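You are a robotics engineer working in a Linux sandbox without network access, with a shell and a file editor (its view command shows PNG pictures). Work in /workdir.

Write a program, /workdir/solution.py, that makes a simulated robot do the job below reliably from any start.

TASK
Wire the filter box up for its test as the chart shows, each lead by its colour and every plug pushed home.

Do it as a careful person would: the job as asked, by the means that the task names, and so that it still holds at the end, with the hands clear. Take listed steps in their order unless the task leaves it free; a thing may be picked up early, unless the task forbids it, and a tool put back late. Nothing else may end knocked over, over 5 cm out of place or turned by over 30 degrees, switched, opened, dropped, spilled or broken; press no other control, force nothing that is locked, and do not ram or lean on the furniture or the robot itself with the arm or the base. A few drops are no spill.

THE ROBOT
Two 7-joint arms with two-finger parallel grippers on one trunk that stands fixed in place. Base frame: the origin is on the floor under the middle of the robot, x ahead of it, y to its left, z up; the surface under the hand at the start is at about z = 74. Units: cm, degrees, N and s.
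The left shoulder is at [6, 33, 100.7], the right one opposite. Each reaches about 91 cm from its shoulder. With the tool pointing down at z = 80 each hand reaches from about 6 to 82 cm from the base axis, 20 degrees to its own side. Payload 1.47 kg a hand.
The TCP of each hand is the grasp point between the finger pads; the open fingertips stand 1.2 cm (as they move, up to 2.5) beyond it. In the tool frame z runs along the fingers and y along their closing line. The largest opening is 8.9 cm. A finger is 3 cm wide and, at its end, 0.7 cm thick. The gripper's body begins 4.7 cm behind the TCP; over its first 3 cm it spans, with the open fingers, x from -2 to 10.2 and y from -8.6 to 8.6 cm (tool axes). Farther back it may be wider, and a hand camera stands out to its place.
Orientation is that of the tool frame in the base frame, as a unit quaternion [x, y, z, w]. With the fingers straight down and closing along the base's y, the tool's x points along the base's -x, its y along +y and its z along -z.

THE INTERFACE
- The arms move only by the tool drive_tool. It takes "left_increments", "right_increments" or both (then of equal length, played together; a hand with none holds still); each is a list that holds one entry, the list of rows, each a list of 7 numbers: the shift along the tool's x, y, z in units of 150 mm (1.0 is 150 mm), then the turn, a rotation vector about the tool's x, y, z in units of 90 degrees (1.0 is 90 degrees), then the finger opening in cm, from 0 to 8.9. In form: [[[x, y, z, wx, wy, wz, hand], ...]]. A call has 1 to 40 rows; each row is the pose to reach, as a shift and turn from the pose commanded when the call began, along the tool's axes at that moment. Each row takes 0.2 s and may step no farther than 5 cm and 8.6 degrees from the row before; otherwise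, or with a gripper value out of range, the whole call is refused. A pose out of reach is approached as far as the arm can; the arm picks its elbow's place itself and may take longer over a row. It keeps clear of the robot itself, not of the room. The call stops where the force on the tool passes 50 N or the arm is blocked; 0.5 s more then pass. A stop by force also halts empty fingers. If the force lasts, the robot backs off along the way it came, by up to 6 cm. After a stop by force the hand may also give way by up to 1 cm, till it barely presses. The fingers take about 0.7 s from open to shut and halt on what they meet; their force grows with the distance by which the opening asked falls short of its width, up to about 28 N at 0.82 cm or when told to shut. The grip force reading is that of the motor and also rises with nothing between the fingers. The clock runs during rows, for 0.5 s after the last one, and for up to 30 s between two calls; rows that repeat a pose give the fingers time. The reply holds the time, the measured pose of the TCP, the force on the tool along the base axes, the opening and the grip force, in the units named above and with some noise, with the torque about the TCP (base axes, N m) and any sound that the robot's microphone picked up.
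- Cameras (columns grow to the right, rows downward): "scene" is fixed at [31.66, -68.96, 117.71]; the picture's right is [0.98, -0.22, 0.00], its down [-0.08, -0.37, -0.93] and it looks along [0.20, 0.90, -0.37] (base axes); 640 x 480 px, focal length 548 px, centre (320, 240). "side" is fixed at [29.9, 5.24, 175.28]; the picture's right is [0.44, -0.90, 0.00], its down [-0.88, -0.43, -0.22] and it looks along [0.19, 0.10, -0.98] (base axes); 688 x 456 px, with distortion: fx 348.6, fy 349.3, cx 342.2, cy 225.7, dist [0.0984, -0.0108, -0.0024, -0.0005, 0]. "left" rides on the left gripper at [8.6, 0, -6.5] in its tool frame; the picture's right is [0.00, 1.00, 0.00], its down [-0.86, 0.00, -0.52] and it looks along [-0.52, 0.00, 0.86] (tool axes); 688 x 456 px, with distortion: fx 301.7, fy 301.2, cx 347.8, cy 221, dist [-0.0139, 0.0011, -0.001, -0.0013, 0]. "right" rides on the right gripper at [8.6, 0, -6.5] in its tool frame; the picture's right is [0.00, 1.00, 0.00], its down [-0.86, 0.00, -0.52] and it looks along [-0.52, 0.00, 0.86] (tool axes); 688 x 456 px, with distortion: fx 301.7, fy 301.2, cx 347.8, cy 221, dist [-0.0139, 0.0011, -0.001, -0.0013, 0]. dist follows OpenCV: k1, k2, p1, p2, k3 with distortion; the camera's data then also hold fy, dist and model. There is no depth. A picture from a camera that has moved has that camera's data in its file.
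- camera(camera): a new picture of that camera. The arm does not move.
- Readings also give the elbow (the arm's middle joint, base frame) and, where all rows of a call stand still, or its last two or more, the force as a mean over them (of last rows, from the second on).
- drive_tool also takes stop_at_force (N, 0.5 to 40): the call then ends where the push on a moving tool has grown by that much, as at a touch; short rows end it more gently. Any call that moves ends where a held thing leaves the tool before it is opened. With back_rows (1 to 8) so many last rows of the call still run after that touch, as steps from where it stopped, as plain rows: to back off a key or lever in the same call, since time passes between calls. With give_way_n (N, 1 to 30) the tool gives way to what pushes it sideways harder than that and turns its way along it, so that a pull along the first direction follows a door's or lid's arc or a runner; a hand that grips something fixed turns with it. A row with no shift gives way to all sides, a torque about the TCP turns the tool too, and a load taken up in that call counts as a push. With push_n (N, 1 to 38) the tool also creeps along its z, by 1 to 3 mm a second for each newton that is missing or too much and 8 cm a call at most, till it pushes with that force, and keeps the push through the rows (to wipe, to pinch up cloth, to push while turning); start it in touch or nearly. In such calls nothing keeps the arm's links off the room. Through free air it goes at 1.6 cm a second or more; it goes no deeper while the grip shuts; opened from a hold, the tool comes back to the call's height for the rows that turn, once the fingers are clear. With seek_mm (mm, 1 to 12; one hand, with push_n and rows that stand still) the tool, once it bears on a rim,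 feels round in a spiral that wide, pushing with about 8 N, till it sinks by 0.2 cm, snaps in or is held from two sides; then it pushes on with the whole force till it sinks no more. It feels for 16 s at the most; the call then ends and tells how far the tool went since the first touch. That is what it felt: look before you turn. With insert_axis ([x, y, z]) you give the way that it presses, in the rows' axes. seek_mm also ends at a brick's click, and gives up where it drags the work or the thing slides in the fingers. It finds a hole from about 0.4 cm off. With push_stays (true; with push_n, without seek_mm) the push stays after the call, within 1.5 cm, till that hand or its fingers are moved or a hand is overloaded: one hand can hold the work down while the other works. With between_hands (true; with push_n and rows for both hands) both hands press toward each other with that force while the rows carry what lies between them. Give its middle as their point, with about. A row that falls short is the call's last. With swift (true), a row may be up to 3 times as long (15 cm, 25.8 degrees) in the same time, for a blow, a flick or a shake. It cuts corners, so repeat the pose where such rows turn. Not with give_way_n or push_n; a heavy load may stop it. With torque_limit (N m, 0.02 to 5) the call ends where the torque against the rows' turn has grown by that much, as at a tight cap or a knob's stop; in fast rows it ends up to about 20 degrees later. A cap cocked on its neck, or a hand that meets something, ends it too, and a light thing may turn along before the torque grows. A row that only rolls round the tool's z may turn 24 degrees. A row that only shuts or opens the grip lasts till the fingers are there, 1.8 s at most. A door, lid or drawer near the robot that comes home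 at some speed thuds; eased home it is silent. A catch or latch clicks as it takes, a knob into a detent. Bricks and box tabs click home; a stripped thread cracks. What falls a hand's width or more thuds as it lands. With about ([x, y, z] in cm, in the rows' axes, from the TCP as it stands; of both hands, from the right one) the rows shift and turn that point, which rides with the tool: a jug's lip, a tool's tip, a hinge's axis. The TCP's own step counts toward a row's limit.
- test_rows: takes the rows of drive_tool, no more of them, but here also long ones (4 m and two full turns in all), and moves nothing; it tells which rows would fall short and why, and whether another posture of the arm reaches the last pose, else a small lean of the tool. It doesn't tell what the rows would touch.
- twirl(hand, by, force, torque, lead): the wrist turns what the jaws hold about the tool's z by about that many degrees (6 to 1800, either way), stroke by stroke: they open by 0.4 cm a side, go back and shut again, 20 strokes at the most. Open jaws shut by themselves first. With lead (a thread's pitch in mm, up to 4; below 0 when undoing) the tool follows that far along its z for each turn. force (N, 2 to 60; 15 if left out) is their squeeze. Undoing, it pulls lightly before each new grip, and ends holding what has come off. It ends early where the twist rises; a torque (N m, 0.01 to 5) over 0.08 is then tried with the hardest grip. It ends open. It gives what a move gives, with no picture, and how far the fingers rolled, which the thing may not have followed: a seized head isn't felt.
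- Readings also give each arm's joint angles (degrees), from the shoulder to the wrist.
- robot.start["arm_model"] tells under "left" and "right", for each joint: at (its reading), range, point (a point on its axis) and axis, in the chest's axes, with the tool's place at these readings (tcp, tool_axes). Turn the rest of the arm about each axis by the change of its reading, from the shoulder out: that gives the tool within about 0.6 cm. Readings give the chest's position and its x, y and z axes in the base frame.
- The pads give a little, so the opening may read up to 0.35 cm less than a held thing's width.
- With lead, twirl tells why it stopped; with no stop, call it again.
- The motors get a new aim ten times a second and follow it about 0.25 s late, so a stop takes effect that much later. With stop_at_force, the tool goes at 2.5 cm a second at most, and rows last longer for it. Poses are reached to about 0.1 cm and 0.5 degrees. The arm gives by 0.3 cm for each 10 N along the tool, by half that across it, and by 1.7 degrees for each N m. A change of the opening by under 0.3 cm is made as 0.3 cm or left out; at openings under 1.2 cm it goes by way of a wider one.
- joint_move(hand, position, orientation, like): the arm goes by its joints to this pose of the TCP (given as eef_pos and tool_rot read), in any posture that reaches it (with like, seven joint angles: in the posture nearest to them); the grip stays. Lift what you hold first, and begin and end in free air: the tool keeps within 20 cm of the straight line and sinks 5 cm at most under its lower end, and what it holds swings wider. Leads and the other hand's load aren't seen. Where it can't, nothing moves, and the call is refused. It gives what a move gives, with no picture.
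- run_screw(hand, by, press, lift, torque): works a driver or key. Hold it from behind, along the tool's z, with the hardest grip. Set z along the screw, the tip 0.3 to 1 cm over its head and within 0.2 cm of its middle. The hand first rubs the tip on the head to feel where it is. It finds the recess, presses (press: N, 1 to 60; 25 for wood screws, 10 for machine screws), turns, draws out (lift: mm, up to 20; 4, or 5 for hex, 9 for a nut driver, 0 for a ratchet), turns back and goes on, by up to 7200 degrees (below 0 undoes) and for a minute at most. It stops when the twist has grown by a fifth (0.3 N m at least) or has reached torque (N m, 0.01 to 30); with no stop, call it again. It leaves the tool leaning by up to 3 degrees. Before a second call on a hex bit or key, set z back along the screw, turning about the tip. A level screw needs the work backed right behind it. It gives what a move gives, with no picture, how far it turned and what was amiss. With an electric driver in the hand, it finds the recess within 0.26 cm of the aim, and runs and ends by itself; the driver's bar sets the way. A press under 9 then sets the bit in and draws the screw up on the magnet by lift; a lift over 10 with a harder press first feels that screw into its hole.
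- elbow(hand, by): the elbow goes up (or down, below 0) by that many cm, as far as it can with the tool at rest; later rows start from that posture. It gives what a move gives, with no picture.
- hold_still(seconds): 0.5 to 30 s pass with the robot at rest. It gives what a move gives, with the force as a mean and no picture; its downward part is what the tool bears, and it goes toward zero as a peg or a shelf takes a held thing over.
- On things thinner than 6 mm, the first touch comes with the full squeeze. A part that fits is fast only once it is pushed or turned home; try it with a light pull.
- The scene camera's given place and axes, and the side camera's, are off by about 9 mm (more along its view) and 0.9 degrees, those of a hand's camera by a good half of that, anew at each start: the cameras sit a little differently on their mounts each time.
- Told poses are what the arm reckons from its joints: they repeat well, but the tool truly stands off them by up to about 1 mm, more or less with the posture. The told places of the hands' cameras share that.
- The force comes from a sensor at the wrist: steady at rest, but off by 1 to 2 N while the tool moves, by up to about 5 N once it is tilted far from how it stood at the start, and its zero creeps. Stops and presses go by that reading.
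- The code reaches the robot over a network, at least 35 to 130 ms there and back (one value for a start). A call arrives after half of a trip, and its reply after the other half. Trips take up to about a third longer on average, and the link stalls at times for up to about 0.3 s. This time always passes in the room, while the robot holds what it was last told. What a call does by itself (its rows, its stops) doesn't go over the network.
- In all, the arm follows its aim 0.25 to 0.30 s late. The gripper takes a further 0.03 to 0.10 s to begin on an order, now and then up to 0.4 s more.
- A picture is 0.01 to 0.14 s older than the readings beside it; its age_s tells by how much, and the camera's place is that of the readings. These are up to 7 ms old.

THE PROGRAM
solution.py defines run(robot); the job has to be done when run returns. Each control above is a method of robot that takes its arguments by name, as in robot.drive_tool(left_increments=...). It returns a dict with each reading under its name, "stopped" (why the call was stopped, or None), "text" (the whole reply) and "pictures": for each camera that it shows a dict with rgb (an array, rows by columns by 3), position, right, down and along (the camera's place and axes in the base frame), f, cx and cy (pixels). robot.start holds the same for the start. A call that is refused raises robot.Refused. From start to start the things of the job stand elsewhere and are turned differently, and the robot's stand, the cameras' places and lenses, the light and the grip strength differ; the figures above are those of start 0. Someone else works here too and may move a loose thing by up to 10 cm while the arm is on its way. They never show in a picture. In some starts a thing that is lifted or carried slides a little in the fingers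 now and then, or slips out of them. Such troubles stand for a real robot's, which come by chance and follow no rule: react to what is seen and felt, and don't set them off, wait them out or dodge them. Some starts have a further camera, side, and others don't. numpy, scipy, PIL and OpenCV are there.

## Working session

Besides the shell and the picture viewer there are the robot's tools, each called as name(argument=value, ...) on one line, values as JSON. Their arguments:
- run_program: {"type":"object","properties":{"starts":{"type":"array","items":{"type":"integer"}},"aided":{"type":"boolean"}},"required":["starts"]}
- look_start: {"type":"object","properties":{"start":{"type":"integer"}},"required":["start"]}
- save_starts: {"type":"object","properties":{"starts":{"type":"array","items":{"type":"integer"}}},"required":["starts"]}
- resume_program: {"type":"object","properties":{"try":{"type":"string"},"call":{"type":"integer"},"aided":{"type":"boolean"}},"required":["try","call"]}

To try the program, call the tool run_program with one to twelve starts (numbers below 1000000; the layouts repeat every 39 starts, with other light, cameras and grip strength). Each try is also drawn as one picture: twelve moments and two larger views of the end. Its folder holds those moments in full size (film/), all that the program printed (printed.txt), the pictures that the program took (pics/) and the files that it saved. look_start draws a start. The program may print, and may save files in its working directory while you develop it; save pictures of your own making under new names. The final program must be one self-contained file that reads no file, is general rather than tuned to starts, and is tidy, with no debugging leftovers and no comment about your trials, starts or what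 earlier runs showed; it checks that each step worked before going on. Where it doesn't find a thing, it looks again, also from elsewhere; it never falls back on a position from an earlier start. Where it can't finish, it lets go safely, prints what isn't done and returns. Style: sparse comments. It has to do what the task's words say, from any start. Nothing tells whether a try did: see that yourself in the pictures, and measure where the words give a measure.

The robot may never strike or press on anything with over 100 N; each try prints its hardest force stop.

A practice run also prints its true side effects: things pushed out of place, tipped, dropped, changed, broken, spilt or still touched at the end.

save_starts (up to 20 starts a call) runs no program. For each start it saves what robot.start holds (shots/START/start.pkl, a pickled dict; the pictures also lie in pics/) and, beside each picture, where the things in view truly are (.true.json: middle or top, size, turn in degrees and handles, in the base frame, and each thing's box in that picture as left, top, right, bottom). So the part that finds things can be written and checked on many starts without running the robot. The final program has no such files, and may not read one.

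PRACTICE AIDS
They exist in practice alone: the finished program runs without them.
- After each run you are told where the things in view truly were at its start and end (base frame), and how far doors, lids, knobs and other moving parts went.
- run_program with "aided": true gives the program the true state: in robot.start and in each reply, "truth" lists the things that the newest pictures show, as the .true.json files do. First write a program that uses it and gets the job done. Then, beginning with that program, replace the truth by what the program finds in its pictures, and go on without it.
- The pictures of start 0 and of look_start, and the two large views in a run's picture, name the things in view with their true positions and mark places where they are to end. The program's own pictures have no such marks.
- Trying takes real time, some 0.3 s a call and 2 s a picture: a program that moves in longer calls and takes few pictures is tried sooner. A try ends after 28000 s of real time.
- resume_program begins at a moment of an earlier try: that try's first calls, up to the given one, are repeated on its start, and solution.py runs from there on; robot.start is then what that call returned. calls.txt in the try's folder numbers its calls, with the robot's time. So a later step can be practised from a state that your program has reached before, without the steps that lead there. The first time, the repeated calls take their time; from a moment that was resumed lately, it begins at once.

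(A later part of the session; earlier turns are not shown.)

run_program(starts=[2016,1197,2055,2022,2023,2024,2025,2026,2027,2028,2029,2030])

```text
start 2016: the program ran to its end; ended at 521 s after 290 calls; force stops 0; side effects: none; picture: runs/035_start2016/film.png
truly, at the start (base frame, cm): red lead middle [30.7, 27.6, 74.3]; red plug middle [43.1, 30.6, 74.7], turned -93.0 degrees; red plug middle [42.7, 23.4, 74.7], turned -93.0 degrees; yellow lead middle [32.8, 1.6, 74.4]; yellow plug middle [44.4, 7.1, 74.7], turned -82.0 degrees; yellow plug middle [45.7, 0.0, 74.7], turned -85.0 degrees; green lead middle [30.9, -3.1, 74.4]; green plug middle [43.2, -5.8, 74.7], turned -117.0 degrees; green plug middle [40.4, -12.0, 74.7], turned -117.0 degrees; blue lead middle [33.7, -19.7, 74.3]; blue plug middle [46.2, -16.6, 74.7], turned -92.0 degrees; blue plug middle [45.9, -23.8, 74.7], turned -92.0 degrees; power unit middle [55.2, 27.7, 78.2], turned -82.0 degrees; filter box middle [58.0, 14.0, 77.7], turned -90.0 degrees; oscilloscope middle [57.5, -4.0, 80.7], turned -90.0 degrees; signal generator middle [57.5, -22.5, 78.7], turned -90.0 degrees
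truly, at the end (base frame, cm): red lead middle [37.6, 20.6, 76.1]; red plug middle [47.9, 26.6, 78.2], turned -82.0 degrees; red plug middle [50.7, 18.8, 78.2], turned -90.0 degrees; yellow lead middle [40.3, 3.5, 76.3]; yellow plug middle [50.9, 14.0, 78.2], turned -90.0 degrees; yellow plug middle [50.8, 1.6, 78.2], turned -90.0 degrees; green lead middle [41.0, -3.4, 76.2]; green plug middle [50.9, 9.2, 78.2], turned -90.0 degrees; green plug middle [50.9, -18.5, 78.2], turned -90.0 degrees; blue lead middle [39.0, -17.6, 76.1]; blue plug middle [50.8, -9.6, 78.2], turned -90.0 degrees; blue plug middle [50.8, -25.5, 78.2], turned -90.0 degrees; power unit middle [55.3, 27.7, 78.2], turned -82.0 degrees; signal generator middle [57.6, -22.5, 78.7], turned -90.0 degrees; filter box middle [58.1, 14.0, 77.7], turned -90.0 degrees; oscilloscope middle [57.6, -4.0, 80.7], turned -90.0 degrees
END {'==': 9, 'drag ': 3, 'part ': 1, 'press gap': 7, 'regrip': 3, 'seek': 2}

start 1197: the program ran to its end; ended at 525 s after 287 calls; force stops 0; side effects: none; picture: runs/035_start1197/film.png
truly, at the start (base frame, cm): red lead middle [30.7, 27.6, 74.3]; red plug middle [43.1, 30.6, 74.7], turned -93.0 degrees; red plug middle [42.7, 23.4, 74.7], turned -93.0 degrees; yellow lead middle [32.8, 1.6, 74.4]; yellow plug middle [44.4, 7.1, 74.7], turned -82.0 degrees; yellow plug middle [45.7, 0.0, 74.7], turned -85.0 degrees; green lead middle [30.9, -3.1, 74.4]; green plug middle [43.2, -5.8, 74.7], turned -117.0 degrees; green plug middle [40.4, -12.0, 74.7], turned -117.0 degrees; blue lead middle [33.7, -19.7, 74.3]; blue plug middle [46.2, -16.6, 74.7], turned -92.0 degrees; blue plug middle [45.9, -23.8, 74.7], turned -92.0 degrees; oscilloscope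 middle [57.5, -4.0, 80.7], turned -90.0 degrees; signal generator middle [57.5, -22.5, 78.7], turned -90.0 degrees; power unit middle [55.2, 27.7, 78.2], turned -82.0 degrees; filter box middle [58.0, 14.0, 77.7], turned -90.0 degrees
truly, at the end (base frame, cm): red lead middle [37.7, 20.8, 76.1]; red plug middle [48.2, 26.8, 78.2], turned -83.0 degrees; red plug middle [50.7, 18.8, 78.2], turned -90.0 degrees; yellow lead middle [40.4, 3.5, 76.3]; yellow plug middle [50.9, 14.0, 78.2], turned -90.0 degrees; yellow plug middle [50.9, 1.6, 78.2], turned -90.0 degrees; green lead middle [41.0, -3.4, 76.3]; green plug middle [50.9, 9.2, 78.2], turned -90.0 degrees; green plug middle [50.9, -18.4, 78.2], turned -91.0 degrees; blue lead middle [39.0, -17.7, 76.1]; blue plug middle [50.8, -9.6, 78.2], turned -90.0 degrees; blue plug middle [50.8, -25.5, 78.2], turned -90.0 degrees; power unit middle [55.6, 27.7, 78.2], turned -83.0 degrees; signal generator middle [57.6, -22.5, 78.7], turned -90.0 degrees; filter box middle [58.1, 14.0, 77.7], turned -90.0 degrees; oscilloscope middle [57.6, -4.0, 80.7], turned -90.0 degrees
END {'==': 9, 'drag ': 3, 'part ': 1, 'press gap': 7, 'regrip': 3, 'seek': 2}

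start 2055: the program ran to its end; ended at 516 s after 288 calls; force stops 0; side effects: none; picture: runs/035_start2055/film.png
truly, at the start (base frame, cm): red lead middle [30.7, 27.6, 74.3]; red plug middle [43.1, 30.6, 74.7], turned -93.0 degrees; red plug middle [42.7, 23.4, 74.7], turned -93.0 degrees; yellow lead middle [32.8, 1.6, 74.4]; yellow plug middle [44.4, 7.1, 74.7], turned -82.0 degrees; yellow plug middle [45.7, 0.0, 74.7], turned -85.0 degrees; green lead middle [30.9, -3.1, 74.4]; green plug middle [43.2, -5.8, 74.7], turned -117.0 degrees; green plug middle [40.4, -12.0, 74.7], turned -117.0 degrees; blue lead middle [33.7, -19.7, 74.3]; blue plug middle [46.2, -16.6, 74.7], turned -92.0 degrees; blue plug middle [45.9, -23.8, 74.7], turned -92.0 degrees; power unit middle [55.2, 27.7, 78.2], turned -82.0 degrees; filter box middle [58.0, 14.0, 77.7], turned -90.0 degrees; oscilloscope middle [57.5, -4.0, 80.7], turned -90.0 degrees; signal generator middle [57.5, -22.5, 78.7], turned -90.0 degrees
truly, at the end (base frame, cm): red lead middle [37.6, 20.6, 76.2]; red plug middle [47.9, 26.7, 78.2], turned -82.0 degrees; red plug middle [50.7, 18.8, 78.2], turned -90.0 degrees; yellow lead middle [40.3, 3.6, 76.3]; yellow plug middle [50.9, 14.0, 78.2], turned -90.0 degrees; yellow plug middle [50.8, 1.6, 78.2], turned -90.0 degrees; green lead middle [41.0, -3.4, 76.2]; green plug middle [50.9, 9.2, 78.2], turned -90.0 degrees; green plug middle [50.9, -18.5, 78.2], turned -90.0 degrees; blue lead middle [39.0, -17.7, 76.1]; blue plug middle [50.8, -9.6, 78.2], turned -90.0 degrees; blue plug middle [50.8, -25.5, 78.2], turned -90.0 degrees; power unit middle [55.3, 27.7, 78.2], turned -82.0 degrees; signal generator middle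 [57.6, -22.5, 78.7], turned -90.0 degrees; filter box middle [58.1, 14.0, 77.7], turned -90.0 degrees; oscilloscope middle [57.6, -4.0, 80.7], turned -90.0 degrees
END {'==': 9, 'drag ': 3, 'part ': 1, 'press gap': 7, 'regrip': 3, 'seek': 3}

start 2022: the program ran to its end; ended at 492 s after 273 calls; force stops 0; side effects: none; picture: runs/035_start2022/film.png
truly, at the start (base frame, cm): red lead middle [26.8, 11.1, 74.3]; red plug middle [38.4, 16.1, 74.7], turned -83.0 degrees; red plug middle [39.3, 9.0, 74.7], turned -83.0 degrees; yellow lead middle [31.1, -6.6, 74.3]; yellow plug middle [43.6, -3.6, 74.7], turned -92.0 degrees; yellow plug middle [43.3, -10.8, 74.7], turned -92.0 degrees; green lead middle [32.8, -23.4, 74.3]; green plug middle [43.1, -15.6, 74.7], turned -69.0 degrees; green plug middle [45.6, -22.4, 74.7], turned -69.0 degrees; blue lead middle [30.2, -34.9, 74.3]; blue plug middle [42.5, -31.0, 74.7], turned -88.0 degrees; blue plug middle [42.7, -38.2, 74.7], turned -88.0 degrees; signal generator middle [56.6, -32.8, 78.7], turned -89.0 degrees; oscilloscope middle [57.5, -14.0, 80.7], turned -90.0 degrees; filter box middle [58.0, 4.0, 77.7], turned -90.0 degrees; power unit middle [58.0, 16.5, 78.2], turned -90.0 degrees
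truly, at the end (base frame, cm): red lead middle [38.7, 12.2, 76.1]; red plug middle [50.6, 16.5, 78.2], turned -90.0 degrees; red plug middle [50.7, 8.8, 78.2], turned -90.0 degrees; yellow lead middle [38.9, -2.4, 76.0]; yellow plug middle [50.9, 4.0, 78.2], turned -90.0 degrees; yellow plug middle [50.8, -8.4, 78.2], turned -90.0 degrees; green lead middle [40.5, -14.8, 76.1]; green plug middle [50.9, -0.8, 78.2], turned -90.0 degrees; green plug middle [50.0, -28.9, 78.2], turned -89.0 degrees; blue lead middle [38.7, -27.7, 76.0]; blue plug middle [50.9, -19.6, 78.2], turned -90.0 degrees; blue plug middle [50.1, -35.9, 78.2], turned -89.0 degrees; signal generator middle [56.8, -32.8, 78.7], turned -89.0 degrees; filter box middle [58.1, 4.0, 77.7], turned -90.0 degrees; oscilloscope middle [57.6, -14.0, 80.7], turned -90.0 degrees; power unit middle [58.0, 16.5, 78.2], turned -90.0 degrees
END {'==': 8, 'press gap': 7, 'seek': 1}

start 2023: the program ran to its end; ended at 831 s after 488 calls; force stops 0; side effects: none; picture: runs/035_start2023/film.png
truly, at the start (base frame, cm): red lead middle [40.6, 32.5, 74.3]; red plug middle [52.8, 35.8, 74.7], turned -91.0 degrees; red plug middle [52.7, 28.6, 74.7], turned -91.0 degrees; yellow lead middle [44.7, 18.7, 74.3]; yellow plug middle [57.5, 20.5, 74.7], turned -98.0 degrees; yellow plug middle [56.5, 13.4, 74.7], turned -98.0 degrees; green lead middle [42.3, 2.0, 74.3]; green plug middle [54.5, 6.2, 74.7], turned -87.0 degrees; green plug middle [54.9, -1.0, 74.7], turned -87.0 degrees; blue lead middle [43.7, -22.8, 74.3]; blue plug middle [53.2, -14.1, 74.7], turned -63.0 degrees; blue plug middle [56.4, -20.5, 74.7], turned -63.0 degrees; signal generator middle [67.5, -12.5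, 78.7], turned -90.0 degrees; oscilloscope middle [67.6, 6.0, 80.7], turned -90.0 degrees; power unit middle [65.5, 37.1, 78.2], turned -89.0 degrees
truly, at the end (base frame, cm): red lead middle [47.6, 31.5, 76.2]; red plug middle [58.1, 37.0, 78.3], turned -89.0 degrees; red plug middle [60.6, 28.8, 78.2], turned -90.0 degrees; yellow lead middle [48.9, 17.6, 76.0]; yellow plug middle [60.9, 24.0, 78.2], turned -90.0 degrees; yellow plug middle [60.9, 11.5, 78.2], turned -90.0 degrees; green lead middle [50.8, 5.3, 76.2]; green plug middle [60.9, 19.2, 78.2], turned -90.0 degrees; green plug middle [60.9, -8.4, 78.2], turned -91.0 degrees; blue lead middle [49.0, -7.4, 76.1]; blue plug middle [60.9, 0.3, 78.2], turned -90.0 degrees; blue plug middle [60.8, -15.4, 78.2], turned -91.0 degrees; oscilloscope middle [67.7, 6.0, 80.7], turned -90.0 degrees; filter box middle [68.1, 24.0, 77.7], turned -90.0 degrees; signal generator middle [67.6, -12.5, 78.7], turned -90.0 degrees; power unit middle [65.5, 37.1, 78.2], turned -89.0 degrees
Not plugged in: scope CH A, filter IN, filter OUT
END {'==': 8, 'press gap': 26, 'seek': 3}

start 2024: the program ran to its end; ended at 493 s after 265 calls; force stops 0; side effects: none; picture: runs/035_start2024/film.png
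truly, at the start (base frame, cm): red lead middle [32.8, 21.3, 74.3]; red plug middle [42.9, 29.0, 74.7], turned -69.0 degrees; red plug middle [45.4, 22.2, 74.7], turned -69.0 degrees; yellow lead middle [30.5, 9.7, 74.3]; yellow plug middle [41.4, 16.5, 74.7], turned -74.0 degrees; yellow plug middle [43.4, 9.6, 74.7], turned -74.0 degrees; green lead middle [27.3, -2.5, 74.4]; green plug middle [40.5, 0.4, 74.7], turned -94.0 degrees; green plug middle [38.8, -6.6, 74.7], turned -90.0 degrees; blue lead middle [27.0, -11.4, 74.4]; blue plug middle [39.8, -12.7, 74.7], turned -108.0 degrees; blue plug middle [37.1, -19.3, 74.7], turned -113.0 degrees; oscilloscope middle [57.5, 1.0, 80.7], turned -90.0 degrees; signal generator middle [56.5, -18.3, 78.7], turned -92.0 degrees; filter box middle [58.0, 19.0, 77.7], turned -90.0 degrees; power unit middle [58.0, 31.5, 78.2], turned -90.0 degrees
truly, at the end (base frame, cm): red lead middle [38.7, 27.3, 76.2]; red plug middle [50.6, 31.5, 78.2], turned -90.0 degrees; red plug middle [50.7, 23.8, 78.2], turned -90.0 degrees; yellow lead middle [38.9, 12.6, 76.0]; yellow plug middle [50.9, 19.0, 78.2], turned -90.0 degrees; yellow plug middle [50.9, 6.5, 78.2], turned -90.0 degrees; green lead middle [40.7, 0.3, 76.5]; green plug middle [50.9, 14.2, 78.2], turned -90.0 degrees; green plug middle [50.7, -13.9, 78.2], turned -93.0 degrees; blue lead middle [38.8, -12.2, 76.0]; blue plug middle [50.9, -4.6, 78.2], turned -90.0 degrees; blue plug middle [50.3, -20.8, 78.2], turned -94.0 degrees; signal generator middle [57.2, -18.3, 78.7], turned -94.0 degrees; filter box middle [58.1, 19.0, 77.7], turned -90.0 degrees; oscilloscope middle [57.6, 0.9, 80.7], turned -90.0 degrees; power unit middle [58.0, 31.5, 78.2],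 turned -90.0 degrees
END {'==': 8, 'press gap': 7, 'seek': 5}

start 2025: the program ran to its end; ended at 494 s after 261 calls; force stops 0; side effects: none; picture: runs/035_start2025/film.png
truly, at the start (base frame, cm): red lead middle [47.7, 26.1, 74.3]; red plug middle [60.3, 27.6, 74.7], turned -100.0 degrees; red plug middle [59.1, 20.5, 74.7], turned -100.0 degrees; yellow lead middle [48.9, -0.5, 74.3]; yellow plug middle [61.1, 3.4, 74.7], turned -88.0 degrees; yellow plug middle [61.3, -3.8, 74.7], turned -88.0 degrees; green lead middle [40.6, -1.9, 74.4]; green plug middle [52.8, -5.9, 74.7], turned -125.0 degrees; green plug middle [48.8, -11.8, 74.7], turned -124.0 degrees; blue lead middle [46.8, -25.7, 74.3]; blue plug middle [59.1, -29.5, 74.7], turned -124.0 degrees; blue plug middle [55.1, -35.5, 74.7], turned -124.0 degrees; oscilloscope middle [72.5, -9.0, 80.7], turned -90.0 degrees; signal generator middle [72.5, -27.5, 78.7], turned -90.0 degrees
truly, at the end (base frame, cm): red lead middle [53.8, 17.2, 76.1]; red plug middle [65.7, 21.5, 78.2], turned -90.0 degrees; red plug middle [65.7, 13.8, 78.2], turned -90.0 degrees; yellow lead middle [53.9, 3.1, 75.9]; yellow plug middle [65.9, 9.0, 78.2], turned -90.0 degrees; yellow plug middle [65.9, -3.4, 78.2], turned -90.0 degrees; green lead middle [55.8, -9.5, 76.2]; green plug middle [65.9, 4.2, 78.2], turned -90.0 degrees; green plug middle [65.9, -23.4, 78.2], turned -91.0 degrees; blue lead middle [54.0, -22.4, 76.0]; blue plug middle [65.9, -14.6, 78.2], turned -90.0 degrees; blue plug middle [65.8, -30.4, 78.2], turned -90.0 degrees; signal generator middle [72.6, -27.5, 78.7], turned -90.0 degrees; filter box middle [73.1, 9.0, 77.7], turned -90.0 degrees; oscilloscope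 middle [72.6, -9.0, 80.7], turned -90.0 degrees; power unit middle [73.1, 21.5, 78.2], turned -90.0 degrees
END {'==': 8, 'press gap': 7, 'seek': 2}

start 2026: the program ran to its end; ended at 451 s after 249 calls; force stops 0; side effects: none; picture: runs/035_start2026/film.png
truly, at the start (base frame, cm): red lead middle [30.9, 16.7, 74.3]; red plug middle [42.3, 22.1, 74.7], turned -81.0 degrees; red plug middle [43.4, 15.0, 74.7], turned -81.0 degrees; yellow lead middle [34.3, 7.2, 74.3]; yellow plug middle [46.8, 10.4, 74.7], turned -92.0 degrees; yellow plug middle [46.6, 3.2, 74.7], turned -92.0 degrees; green lead middle [38.9, -16.5, 74.3]; green plug middle [48.4, -7.7, 74.7], turned -63.0 degrees; green plug middle [51.6, -14.1, 74.7], turned -63.0 degrees; blue lead middle [38.4, -32.1, 74.3]; blue plug middle [47.7, -23.1, 74.7], turned -62.0 degrees; blue plug middle [51.1, -29.5, 74.7], turned -62.0 degrees; power unit middle [60.3, 26.9, 78.2], turned -89.0 degrees; filter box middle [63.0, 14.0, 77.7], turned -90.0 degrees; oscilloscope middle [62.5, -4.0, 80.7], turned -90.0 degrees; signal generator middle [62.5, -22.5, 78.7], turned -90.0 degrees
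truly, at the end (base frame, cm): red lead middle [42.6, 21.2, 76.1]; red plug middle [52.9, 26.8, 78.2], turned -89.0 degrees; red plug middle [55.7, 18.8, 78.2], turned -90.0 degrees; yellow lead middle [43.9, 8.0, 75.9]; yellow plug middle [55.9, 14.0, 78.2], turned -90.0 degrees; yellow plug middle [55.8, 1.6, 78.2], turned -90.0 degrees; green lead middle [45.8, -4.6, 76.2]; green plug middle [55.9, 9.2, 78.2], turned -90.0 degrees; green plug middle [55.9, -18.5, 78.2], turned -90.0 degrees; blue lead middle [44.0, -17.7, 76.0]; blue plug middle [55.8, -9.6, 78.2], turned -90.0 degrees; blue plug middle [55.9, -25.5, 78.2], turned -90.0 degrees; power unit middle [60.3, 26.9, 78.2], turned -89.0 degrees; signal generator middle [62.6, -22.5, 78.7], turned -90.0 degrees; filter box middle [63.1, 14.0, 77.7], turned -90.0 degrees; oscilloscope middle [62.6, -4.0, 80.7], turned -90.0 degrees
END {'==': 8, 'press gap': 7}

start 2027: the program ran to its end; ended at 471 s after 246 calls; force stops 0; side effects: none; picture: runs/035_start2027/film.png
truly, at the start (base frame, cm): red lead middle [33.8, 24.1, 74.5]; red plug middle [44.9, 30.4, 74.7], turned -76.0 degrees; red plug middle [46.4, 23.5, 74.7], turned -80.0 degrees; yellow lead middle [31.4, 16.8, 74.3]; yellow plug middle [43.3, 12.0, 74.7], turned -124.0 degrees; yellow plug middle [39.0, 6.3, 74.7], turned -128.0 degrees; green lead middle [33.1, -3.1, 74.3]; green plug middle [45.9, -4.8, 74.7], turned -114.0 degrees; green plug middle [43.0, -11.4, 74.7], turned -114.0 degrees; blue lead middle [34.6, -31.0, 74.3]; blue plug middle [42.8, -21.1, 74.7], turned -55.0 degrees; blue plug middle [46.9, -27.0, 74.7], turned -55.0 degrees; power unit middle [58.0, 26.5, 78.2], turned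 -90.0 degrees; filter box middle [58.0, 14.0, 77.7], turned -90.0 degrees; oscilloscope middle [57.5, -4.0, 80.7], turned -90.0 degrees; signal generator middle [57.5, -22.5, 78.7], turned -90.0 degrees
truly, at the end (base frame, cm): red lead middle [38.7, 22.2, 76.1]; red plug middle [50.6, 26.5, 78.2], turned -90.0 degrees; red plug middle [50.7, 18.8, 78.2], turned -90.0 degrees; yellow lead middle [38.9, 7.6, 76.0]; yellow plug middle [50.9, 14.0, 78.2], turned -90.0 degrees; yellow plug middle [50.9, 1.6, 78.2], turned -90.0 degrees; green lead middle [40.8, -4.6, 76.2]; green plug middle [50.9, 9.2, 78.2], turned -90.0 degrees; green plug middle [50.8, -18.5, 78.2], turned -90.0 degrees; blue lead middle [39.0, -17.7, 76.1]; blue plug middle [50.8, -9.6, 78.2], turned -90.0 degrees; blue plug middle [50.8, -25.5, 78.2], turned -90.0 degrees; signal generator middle [57.6, -22.5, 78.7], turned -90.0 degrees; filter box middle [58.1, 14.0, 77.7], turned -90.0 degrees; oscilloscope middle [57.6, -4.0, 80.7], turned -90.0 degrees; power unit middle [58.0, 26.5, 78.2], turned -90.0 degrees
END {'==': 8, 'press gap': 7, 'seek': 1}

start 2028: the program ran to its end; ended at 480 s after 272 calls; force stops 0; side effects: none; picture: runs/035_start2028/film.png
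truly, at the start (base frame, cm): red lead middle [44.4, 28.3, 74.3]; red plug middle [54.9, 35.5, 74.7], turned -72.0 degrees; red plug middle [57.1, 28.6, 74.7], turned -72.0 degrees; yellow lead middle [40.6, 13.1, 74.3]; yellow plug middle [51.0, 20.8, 74.7], turned -70.0 degrees; yellow plug middle [53.5, 14.1, 74.7], turned -70.0 degrees; green lead middle [39.4, 0.6, 74.3]; green plug middle [51.7, 4.2, 74.7], turned -90.0 degrees; green plug middle [51.7, -3.0, 74.7], turned -90.0 degrees; blue lead middle [32.0, -18.0, 74.2]; blue plug middle [41.3, -9.1, 74.7], turned -63.0 degrees; blue plug middle [44.7, -15.5, 74.7], turned -63.0 degrees; power unit middle [66.3, 37.5, 78.2], turned -82.0 degrees; filter box middle [68.0, 24.0, 77.7], turned -90.0 degrees; oscilloscope middle [67.6, 6.0, 80.7], turned -90.0 degrees; signal generator middle [67.5, -12.5, 78.7], turned -90.0 degrees
truly, at the end (base frame, cm): red lead middle [48.0, 31.0, 76.3]; red plug middle [59.0, 36.5, 78.3], turned -82.0 degrees; red plug middle [60.7, 28.8, 78.2], turned -90.0 degrees; yellow lead middle [48.9, 17.6, 76.0]; yellow plug middle [60.9, 24.0, 78.2], turned -90.0 degrees; yellow plug middle [60.8, 11.5, 78.2], turned -90.0 degrees; green lead middle [50.7, 5.3, 76.5]; green plug middle [60.9, 19.2, 78.2], turned -90.0 degrees; green plug middle [60.9, -8.5, 78.2], turned -90.0 degrees; blue lead middle [49.1, -7.7, 76.0]; blue plug middle [60.9, 0.3, 78.2], turned -90.0 degrees; blue plug middle [60.9, -15.5, 78.2], turned -90.0 degrees; power unit middle [66.4, 37.5, 78.2], turned -82.0 degrees; signal generator middle [67.6, -12.5, 78.7], turned -90.0 degrees; filter box middle [68.1, 24.0, 77.7], turned -90.0 degrees; oscilloscope middle [67.6, 6.0, 80.7], turned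 -90.0 degrees
END {'==': 8, 'drag ': 1, 'press gap': 7, 'regrip': 1, 'seek': 3}

start 2029: the program ran to its end; ended at 503 s after 290 calls; force stops 0; side effects: none; picture: runs/035_start2029/film.png
truly, at the start (base frame, cm): red lead middle [44.2, 27.0, 74.3]; red plug middle [56.5, 30.2, 74.7], turned -92.0 degrees; red plug middle [56.2, 23.0, 74.7], turned -92.0 degrees; yellow lead middle [43.5, 17.0, 74.3]; yellow plug middle [56.1, 19.5, 74.7], turned -95.0 degrees; yellow plug middle [55.5, 12.3, 74.7], turned -95.0 degrees; green lead middle [36.0, -3.0, 74.3]; green plug middle [45.7, 5.6, 74.7], turned -64.0 degrees; green plug middle [48.7, -0.9, 74.7], turned -67.0 degrees; blue lead middle [37.2, -12.5, 74.4]; blue plug middle [49.8, -15.5, 74.7], turned -120.0 degrees; blue plug middle [46.1, -21.7, 74.7], turned -120.0 degrees; power unit middle [68.0, 31.5, 78.2], turned -90.0 degrees; filter box middle [68.0, 19.0, 77.7], turned -90.0 degrees; oscilloscope middle [67.6, 1.0, 80.7], turned -90.0 degrees; signal generator middle [67.5, -17.5, 78.7], turned -90.0 degrees
truly, at the end (base frame, cm): red lead middle [48.7, 27.3, 76.2]; red plug middle [60.6, 31.5, 78.3], turned -90.0 degrees; red plug middle [60.7, 23.8, 78.2], turned -90.0 degrees; yellow lead middle [48.9, 13.0, 76.0]; yellow plug middle [60.9, 19.0, 78.2], turned -90.0 degrees; yellow plug middle [60.8, 6.6, 78.2], turned -90.0 degrees; green lead middle [50.7, 0.3, 76.4]; green plug middle [60.9, 14.2, 78.2], turned -90.0 degrees; green plug middle [60.9, -13.5, 78.2], turned -90.0 degrees; blue lead middle [49.0, -12.4, 76.0]; blue plug middle [60.8, -4.6, 78.2], turned -90.0 degrees; blue plug middle [60.8, -20.5, 78.2], turned -90.0 degrees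; signal generator middle [67.6, -17.5, 78.7], turned -90.0 degrees; filter box middle [68.1, 19.0, 77.7], turned -90.0 degrees; oscilloscope middle [67.6, 1.0, 80.7], turned -90.0 degrees; power unit middle [68.0, 31.5, 78.2], turned -90.0 degrees
END {'==': 8, 'drag ': 1, 'press gap': 7, 'regrip': 1, 'seek': 2}

start 2030: the program ran to its end; ended at 477 s after 259 calls; force stops 0; side effects: none; picture: runs/035_start2030/film.png
truly, at the start (base frame, cm): red lead middle [34.4, 35.1, 74.3]; red plug middle [43.1, 44.3, 74.7], turned -60.0 degrees; red plug middle [46.6, 38.0, 74.7], turned -60.0 degrees; yellow lead middle [26.6, 23.7, 74.3]; yellow plug middle [39.0, 25.2, 74.7], turned -95.0 degrees; yellow plug middle [38.8, 20.5, 74.7], turned -96.0 degrees; green lead middle [31.7, -2.5, 74.4]; green plug middle [42.6, 4.5, 74.7], turned -73.0 degrees; green plug middle [44.6, -2.3, 74.7], turned -75.0 degrees; blue lead middle [33.4, -10.0, 74.4]; blue plug middle [45.8, -9.0, 74.7], turned -100.0 degrees; blue plug middle [45.4, -15.4, 74.7], turned -101.0 degrees; oscilloscope middle [57.6, 6.0, 80.7], turned -90.0 degrees; signal generator middle [57.5, -12.5, 78.7], turned -90.0 degrees; power unit middle [58.0, 36.5, 78.2], turned -90.0 degrees; filter box middle [58.0, 24.0, 77.7], turned -90.0 degrees
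truly, at the end (base frame, cm): red lead middle [38.7, 32.3, 76.2]; red plug middle [50.6, 36.5, 78.3], turned -90.0 degrees; red plug middle [50.7, 28.8, 78.2], turned -90.0 degrees; yellow lead middle [38.9, 17.4, 76.0]; yellow plug middle [50.9, 24.0, 78.2], turned -90.0 degrees; yellow plug middle [50.8, 11.6, 78.2], turned -90.0 degrees; green lead middle [40.7, 5.4, 76.5]; green plug middle [50.9, 19.2, 78.2], turned -90.0 degrees; green plug middle [50.9, -8.5, 78.2], turned -90.0 degrees; blue lead middle [39.1, -7.4, 76.0]; blue plug middle [50.8, 0.4, 78.2], turned -90.0 degrees; blue plug middle [50.9, -15.5, 78.2], turned -90.0 degrees; signal generator middle [57.6, -12.5, 78.7], turned -90.0 degrees; filter box middle [58.1, 24.0, 77.7], turned -90.0 degrees; oscilloscope middle [57.6, 6.0, 80.7], turned -90.0 degrees; power unit middle [58.1, 36.5, 78.2], turned -90.0 degrees
END {'==': 8, 'press gap': 7, 'seek': 3}
```

```bash
cd /workdir; ls runs | tail -15; wc -l src/*; grep -E "press|sock|cal|box" runs/035_start2023/notes.txt | cut -c1-220 | head -90
```

```text
034_start2019
034_start2020
034_start2021
035_start1197
035_start2016
035_start2022
035_start2023
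035_start2024
035_start2025
035_start2026
035_start2027
035_start2028
035_start2029
035_start2030
035_start2055
   46 src/a_head.py
  113 src/b_view.py
  175 src/c_box.py
  152 src/d_plug.py
   55 src/dz_lead.py
  236 src/e_arm.py
  129 src/f_grip.py
  771 src/g_job.py
 1677 total
[37|12] cal 72 [0.72 1.55 2.67] {'left': array([-0.08,  0.1 ,  0.93,  0.53, -0.05, -0.41]), 'right': array([ 0.21,  0.61, -0.1 ,  0.09, -0.08,  0.02])}
[37|12] box scope [62.04  6.22 78.07] 0.2 
[37|12] box filter [61.97 24.24 78.07] 0.3 
[37|12] box generator [ 62.05 -12.3   78.07] -0.3 
[37|12] box supply [59.33 37.23 78.07] 1.8 
[97|21] sock ('generator', 'OUT') True m0.89 gap 0.25 aside -0.02
[134|25] sock ('generator', 'SYNC') True m0.86 gap 0.15 aside -0.01
[172|29] sock ('generator', 'SYNC') True m0.90 gap 0.13 aside -0.01
[172|29] sock ('scope', 'TRIG') True m0.89 gap 0.08 aside -0.00
[209|33] sock ('generator', 'OUT') True m0.89 gap 0.13 aside 0.07
[209|33] sock ('scope', 'CH A') True m0.90 gap 0.69 aside -0.03
[244|37] sock ('scope', 'CH A') True m0.89 gap 0.57 aside -0.08
[244|37] sock ('filter', '9V') True m0.89 gap 0.41 aside 0.03
[277|41] sock ('supply', '9V') True m0.84 gap 0.47 aside -0.07
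[318|47] sock ('scope', 'CH A') True m0.87 gap 0.66 aside -0.07
[318|47] sock ('filter', 'OUT') True m0.88 gap 0.26 aside 0.02
[318|47] sock ('supply', '9V') True m0.89 gap 0.45 aside 0.09
[356|51] sock ('scope', 'TRIG') True m0.89 gap 0.67 aside -0.10
[356|51] sock ('filter', 'IN') True m0.86 gap 0.74 aside -0.03
[356|51] sock ('supply', '9V') True m0.88 gap 0.44 aside 0.16
[359|52] press gap 0.50 [62.3  19.22 77.97] y0 p0.0 m0.92 
[368|52] pressed [ 0.04 -0.01  0.  ]  [-3.2  2.1  1.9]
[373|53] sock ('scope', 'TRIG') True m0.88 gap 0.71 aside -0.12
[373|53] sock ('filter', 'IN') False m0.85 gap 0.78 aside -0.10
[373|53] sock ('supply', '9V') True m0.89 gap 0.47 aside 0.08
[380|54] press gap 0.57 [62.12  0.5  77.97] y0 p0.0 m0.92 
[389|54] pressed [ 0.13 -0.04 -0.01]  [-2.3  2.7  0.8]
[394|55] sock ('generator', 'SYNC') True m0.87 gap 0.25 aside 0.15
[394|55] sock ('scope', 'TRIG') False m0.89 gap 0.75 aside -0.11
[394|55] sock ('filter', 'IN') False m0.88 gap 0.87 aside 0.00
[394|55] sock ('filter', 'OUT') True m0.91 gap 0.87 aside -0.01
[398|56] press gap 0.40 [62.38 24.08 78.02] y0 p0.0 m0.95 
[407|56] pressed [ 0.04  0.   -0.02]  [-2.7  0.3  2. ]
[414|57] sock ('scope', 'CH A') True m0.87 gap 0.68 aside -0.18
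[414|57] sock ('filter', 'OUT') False m0.89 gap 0.80 aside -0.11
[414|57] sock ('supply', '9V') True m0.87 gap 0.50 aside 0.02
[418|58] press gap 0.56 [62.24 19.24 77.94] y0 p0.0 m0.92 
[427|58] pressed [ 0.05 -0.01 -0.02]  [-1.8  1.7  1.4]
[432|59] sock ('scope', 'TRIG') False m0.88 gap 0.65 aside -0.20
[432|59] sock ('filter', 'IN') False m0.87 gap 0.85 aside -0.11
[432|59] sock ('supply', '9V') True m0.86 gap 0.56 aside 0.04
[435|60] press gap 0.52 [62.17  0.38 77.97] y0 p0.0 m0.93 
[444|60] pressed [ 0.05 -0.04  0.  ]  [-1.9  2.4  1. ]
[449|61] sock ('generator', 'SYNC') True m0.86 gap 0.22 aside 0.16
[449|61] sock ('scope', 'TRIG') False m0.88 gap 0.73 aside -0.12
[449|61] sock ('filter', 'IN') False m0.88 gap 0.87 aside 0.02
[449|61] sock ('filter', 'OUT') False m0.91 gap 0.87 aside -0.03
[453|62] press gap 0.41 [62.36 24.09 78.  ] y0 p0.0 m0.95 
[462|62] pressed [ 0.04 -0.02 -0.04]  [-2.4  1.   0.7]
[468|63] sock ('scope', 'CH A') True m0.87 gap 0.67 aside -0.17
[468|63] sock ('filter', 'OUT') False m0.90 gap 0.81 aside -0.08
[468|63] sock ('supply', '9V') True m0.87 gap 0.48 aside 0.06
[472|64] press gap 0.41 [62.38 19.22 77.97] y0 p0.0 m0.93 
[480|64] pressed [ 0.04 -0.03  0.  ]  [-2.1  0.9  1.5]
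[486|65] sock ('scope', 'TRIG') False m0.88 gap 0.64 aside -0.15
[486|65] sock ('filter', 'IN') False m0.86 gap 0.83 aside -0.05
[486|65] sock ('supply', '9V') True m0.87 gap 0.50 aside 0.12
[490|66] press gap 0.50 [62.18  0.39 77.95] y0 p0.0 m0.91 
[499|66] pressed [ 0.04 -0.04  0.  ]  [-3.8  3.1  2.2]
[504|67] sock ('generator', 'SYNC') True m0.88 gap 0.21 aside 0.11
[504|67] sock ('scope', 'TRIG') False m0.89 gap 0.73 aside -0.18
[504|67] sock ('filter', 'IN') False m0.88 gap 0.83 aside -0.04
[504|67] sock ('filter', 'OUT') False m0.90 gap 0.84 aside -0.09
[508|68] press gap 0.49 [62.29 24.02 78.01] y0 p0.0 m0.95 
[516|68] pressed [ 0.04 -0.01  0.01]  [-2.4  1.1  1.8]
[521|69] sock ('scope', 'CH A') True m0.88 gap 0.54 aside -0.22
[521|69] sock ('filter', 'OUT') False m0.90 gap 0.68 aside -0.09
[521|69] sock ('supply', '9V') True m0.87 gap 0.40 aside 0.07
[525|70] press gap 0.49 [62.31 19.22 77.97] y0 p0.0 m0.92 
[534|70] pressed [0.07 0.   0.  ]  [-2.1  1.8  1.1]
[539|71] sock ('scope', 'TRIG') False m0.88 gap 0.50 aside -0.26
[539|71] sock ('filter', 'IN') False m0.86 gap 0.73 aside -0.09
[539|71] sock ('supply', '9V') True m0.87 gap 0.44 aside 0.14
[543|72] press gap 0.32 [62.37  0.33 78.05] y0 p0.0 m0.93 
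[552|72] pressed [ 0.02 -0.04  0.01]  [-2.3  2.6  1.7]
[557|73] sock ('generator', 'SYNC') True m0.86 gap 0.03 aside -0.03
[557|73] sock ('scope', 'TRIG') True m0.89 gap 0.55 aside -0.20
[557|73] sock ('filter', 'IN') False m0.89 gap 0.71 aside 0.02
[557|73] sock ('filter', 'OUT') False m0.91 gap 0.75 aside 0.02
[560|74] press gap 0.56 [62.21 24.01 77.97] y0 p0.0 m0.95 
[569|74] pressed [ 0.04  0.   -0.01]  [-2.9  2.3  1.9]
[576|75] sock ('scope', 'CH A') True m0.89 gap 0.49 aside -0.31
[576|75] sock ('filter', 'OUT') False m0.90 gap 0.62 aside -0.17
[576|75] sock ('supply', '9V') True m0.88 gap 0.38 aside 0.01
[580|76] press gap 0.45 [62.35 19.2  78.  ] y0 p0.0 m0.93 
[588|76] pressed [0.04 0.03 0.  ]  [0.6 0.6 0.6]
[593|77] sock ('scope', 'TRIG') True m0.89 gap 0.42 aside -0.33
[593|77] sock ('filter', 'IN') False m0.86 gap 0.70 aside -0.14
[593|77] sock ('supply', '9V') True m0.88 gap 0.40 aside 0.09
[597|78] press gap 0.45 [62.32 24.04 77.98] y0 p0.0 m0.95 
```

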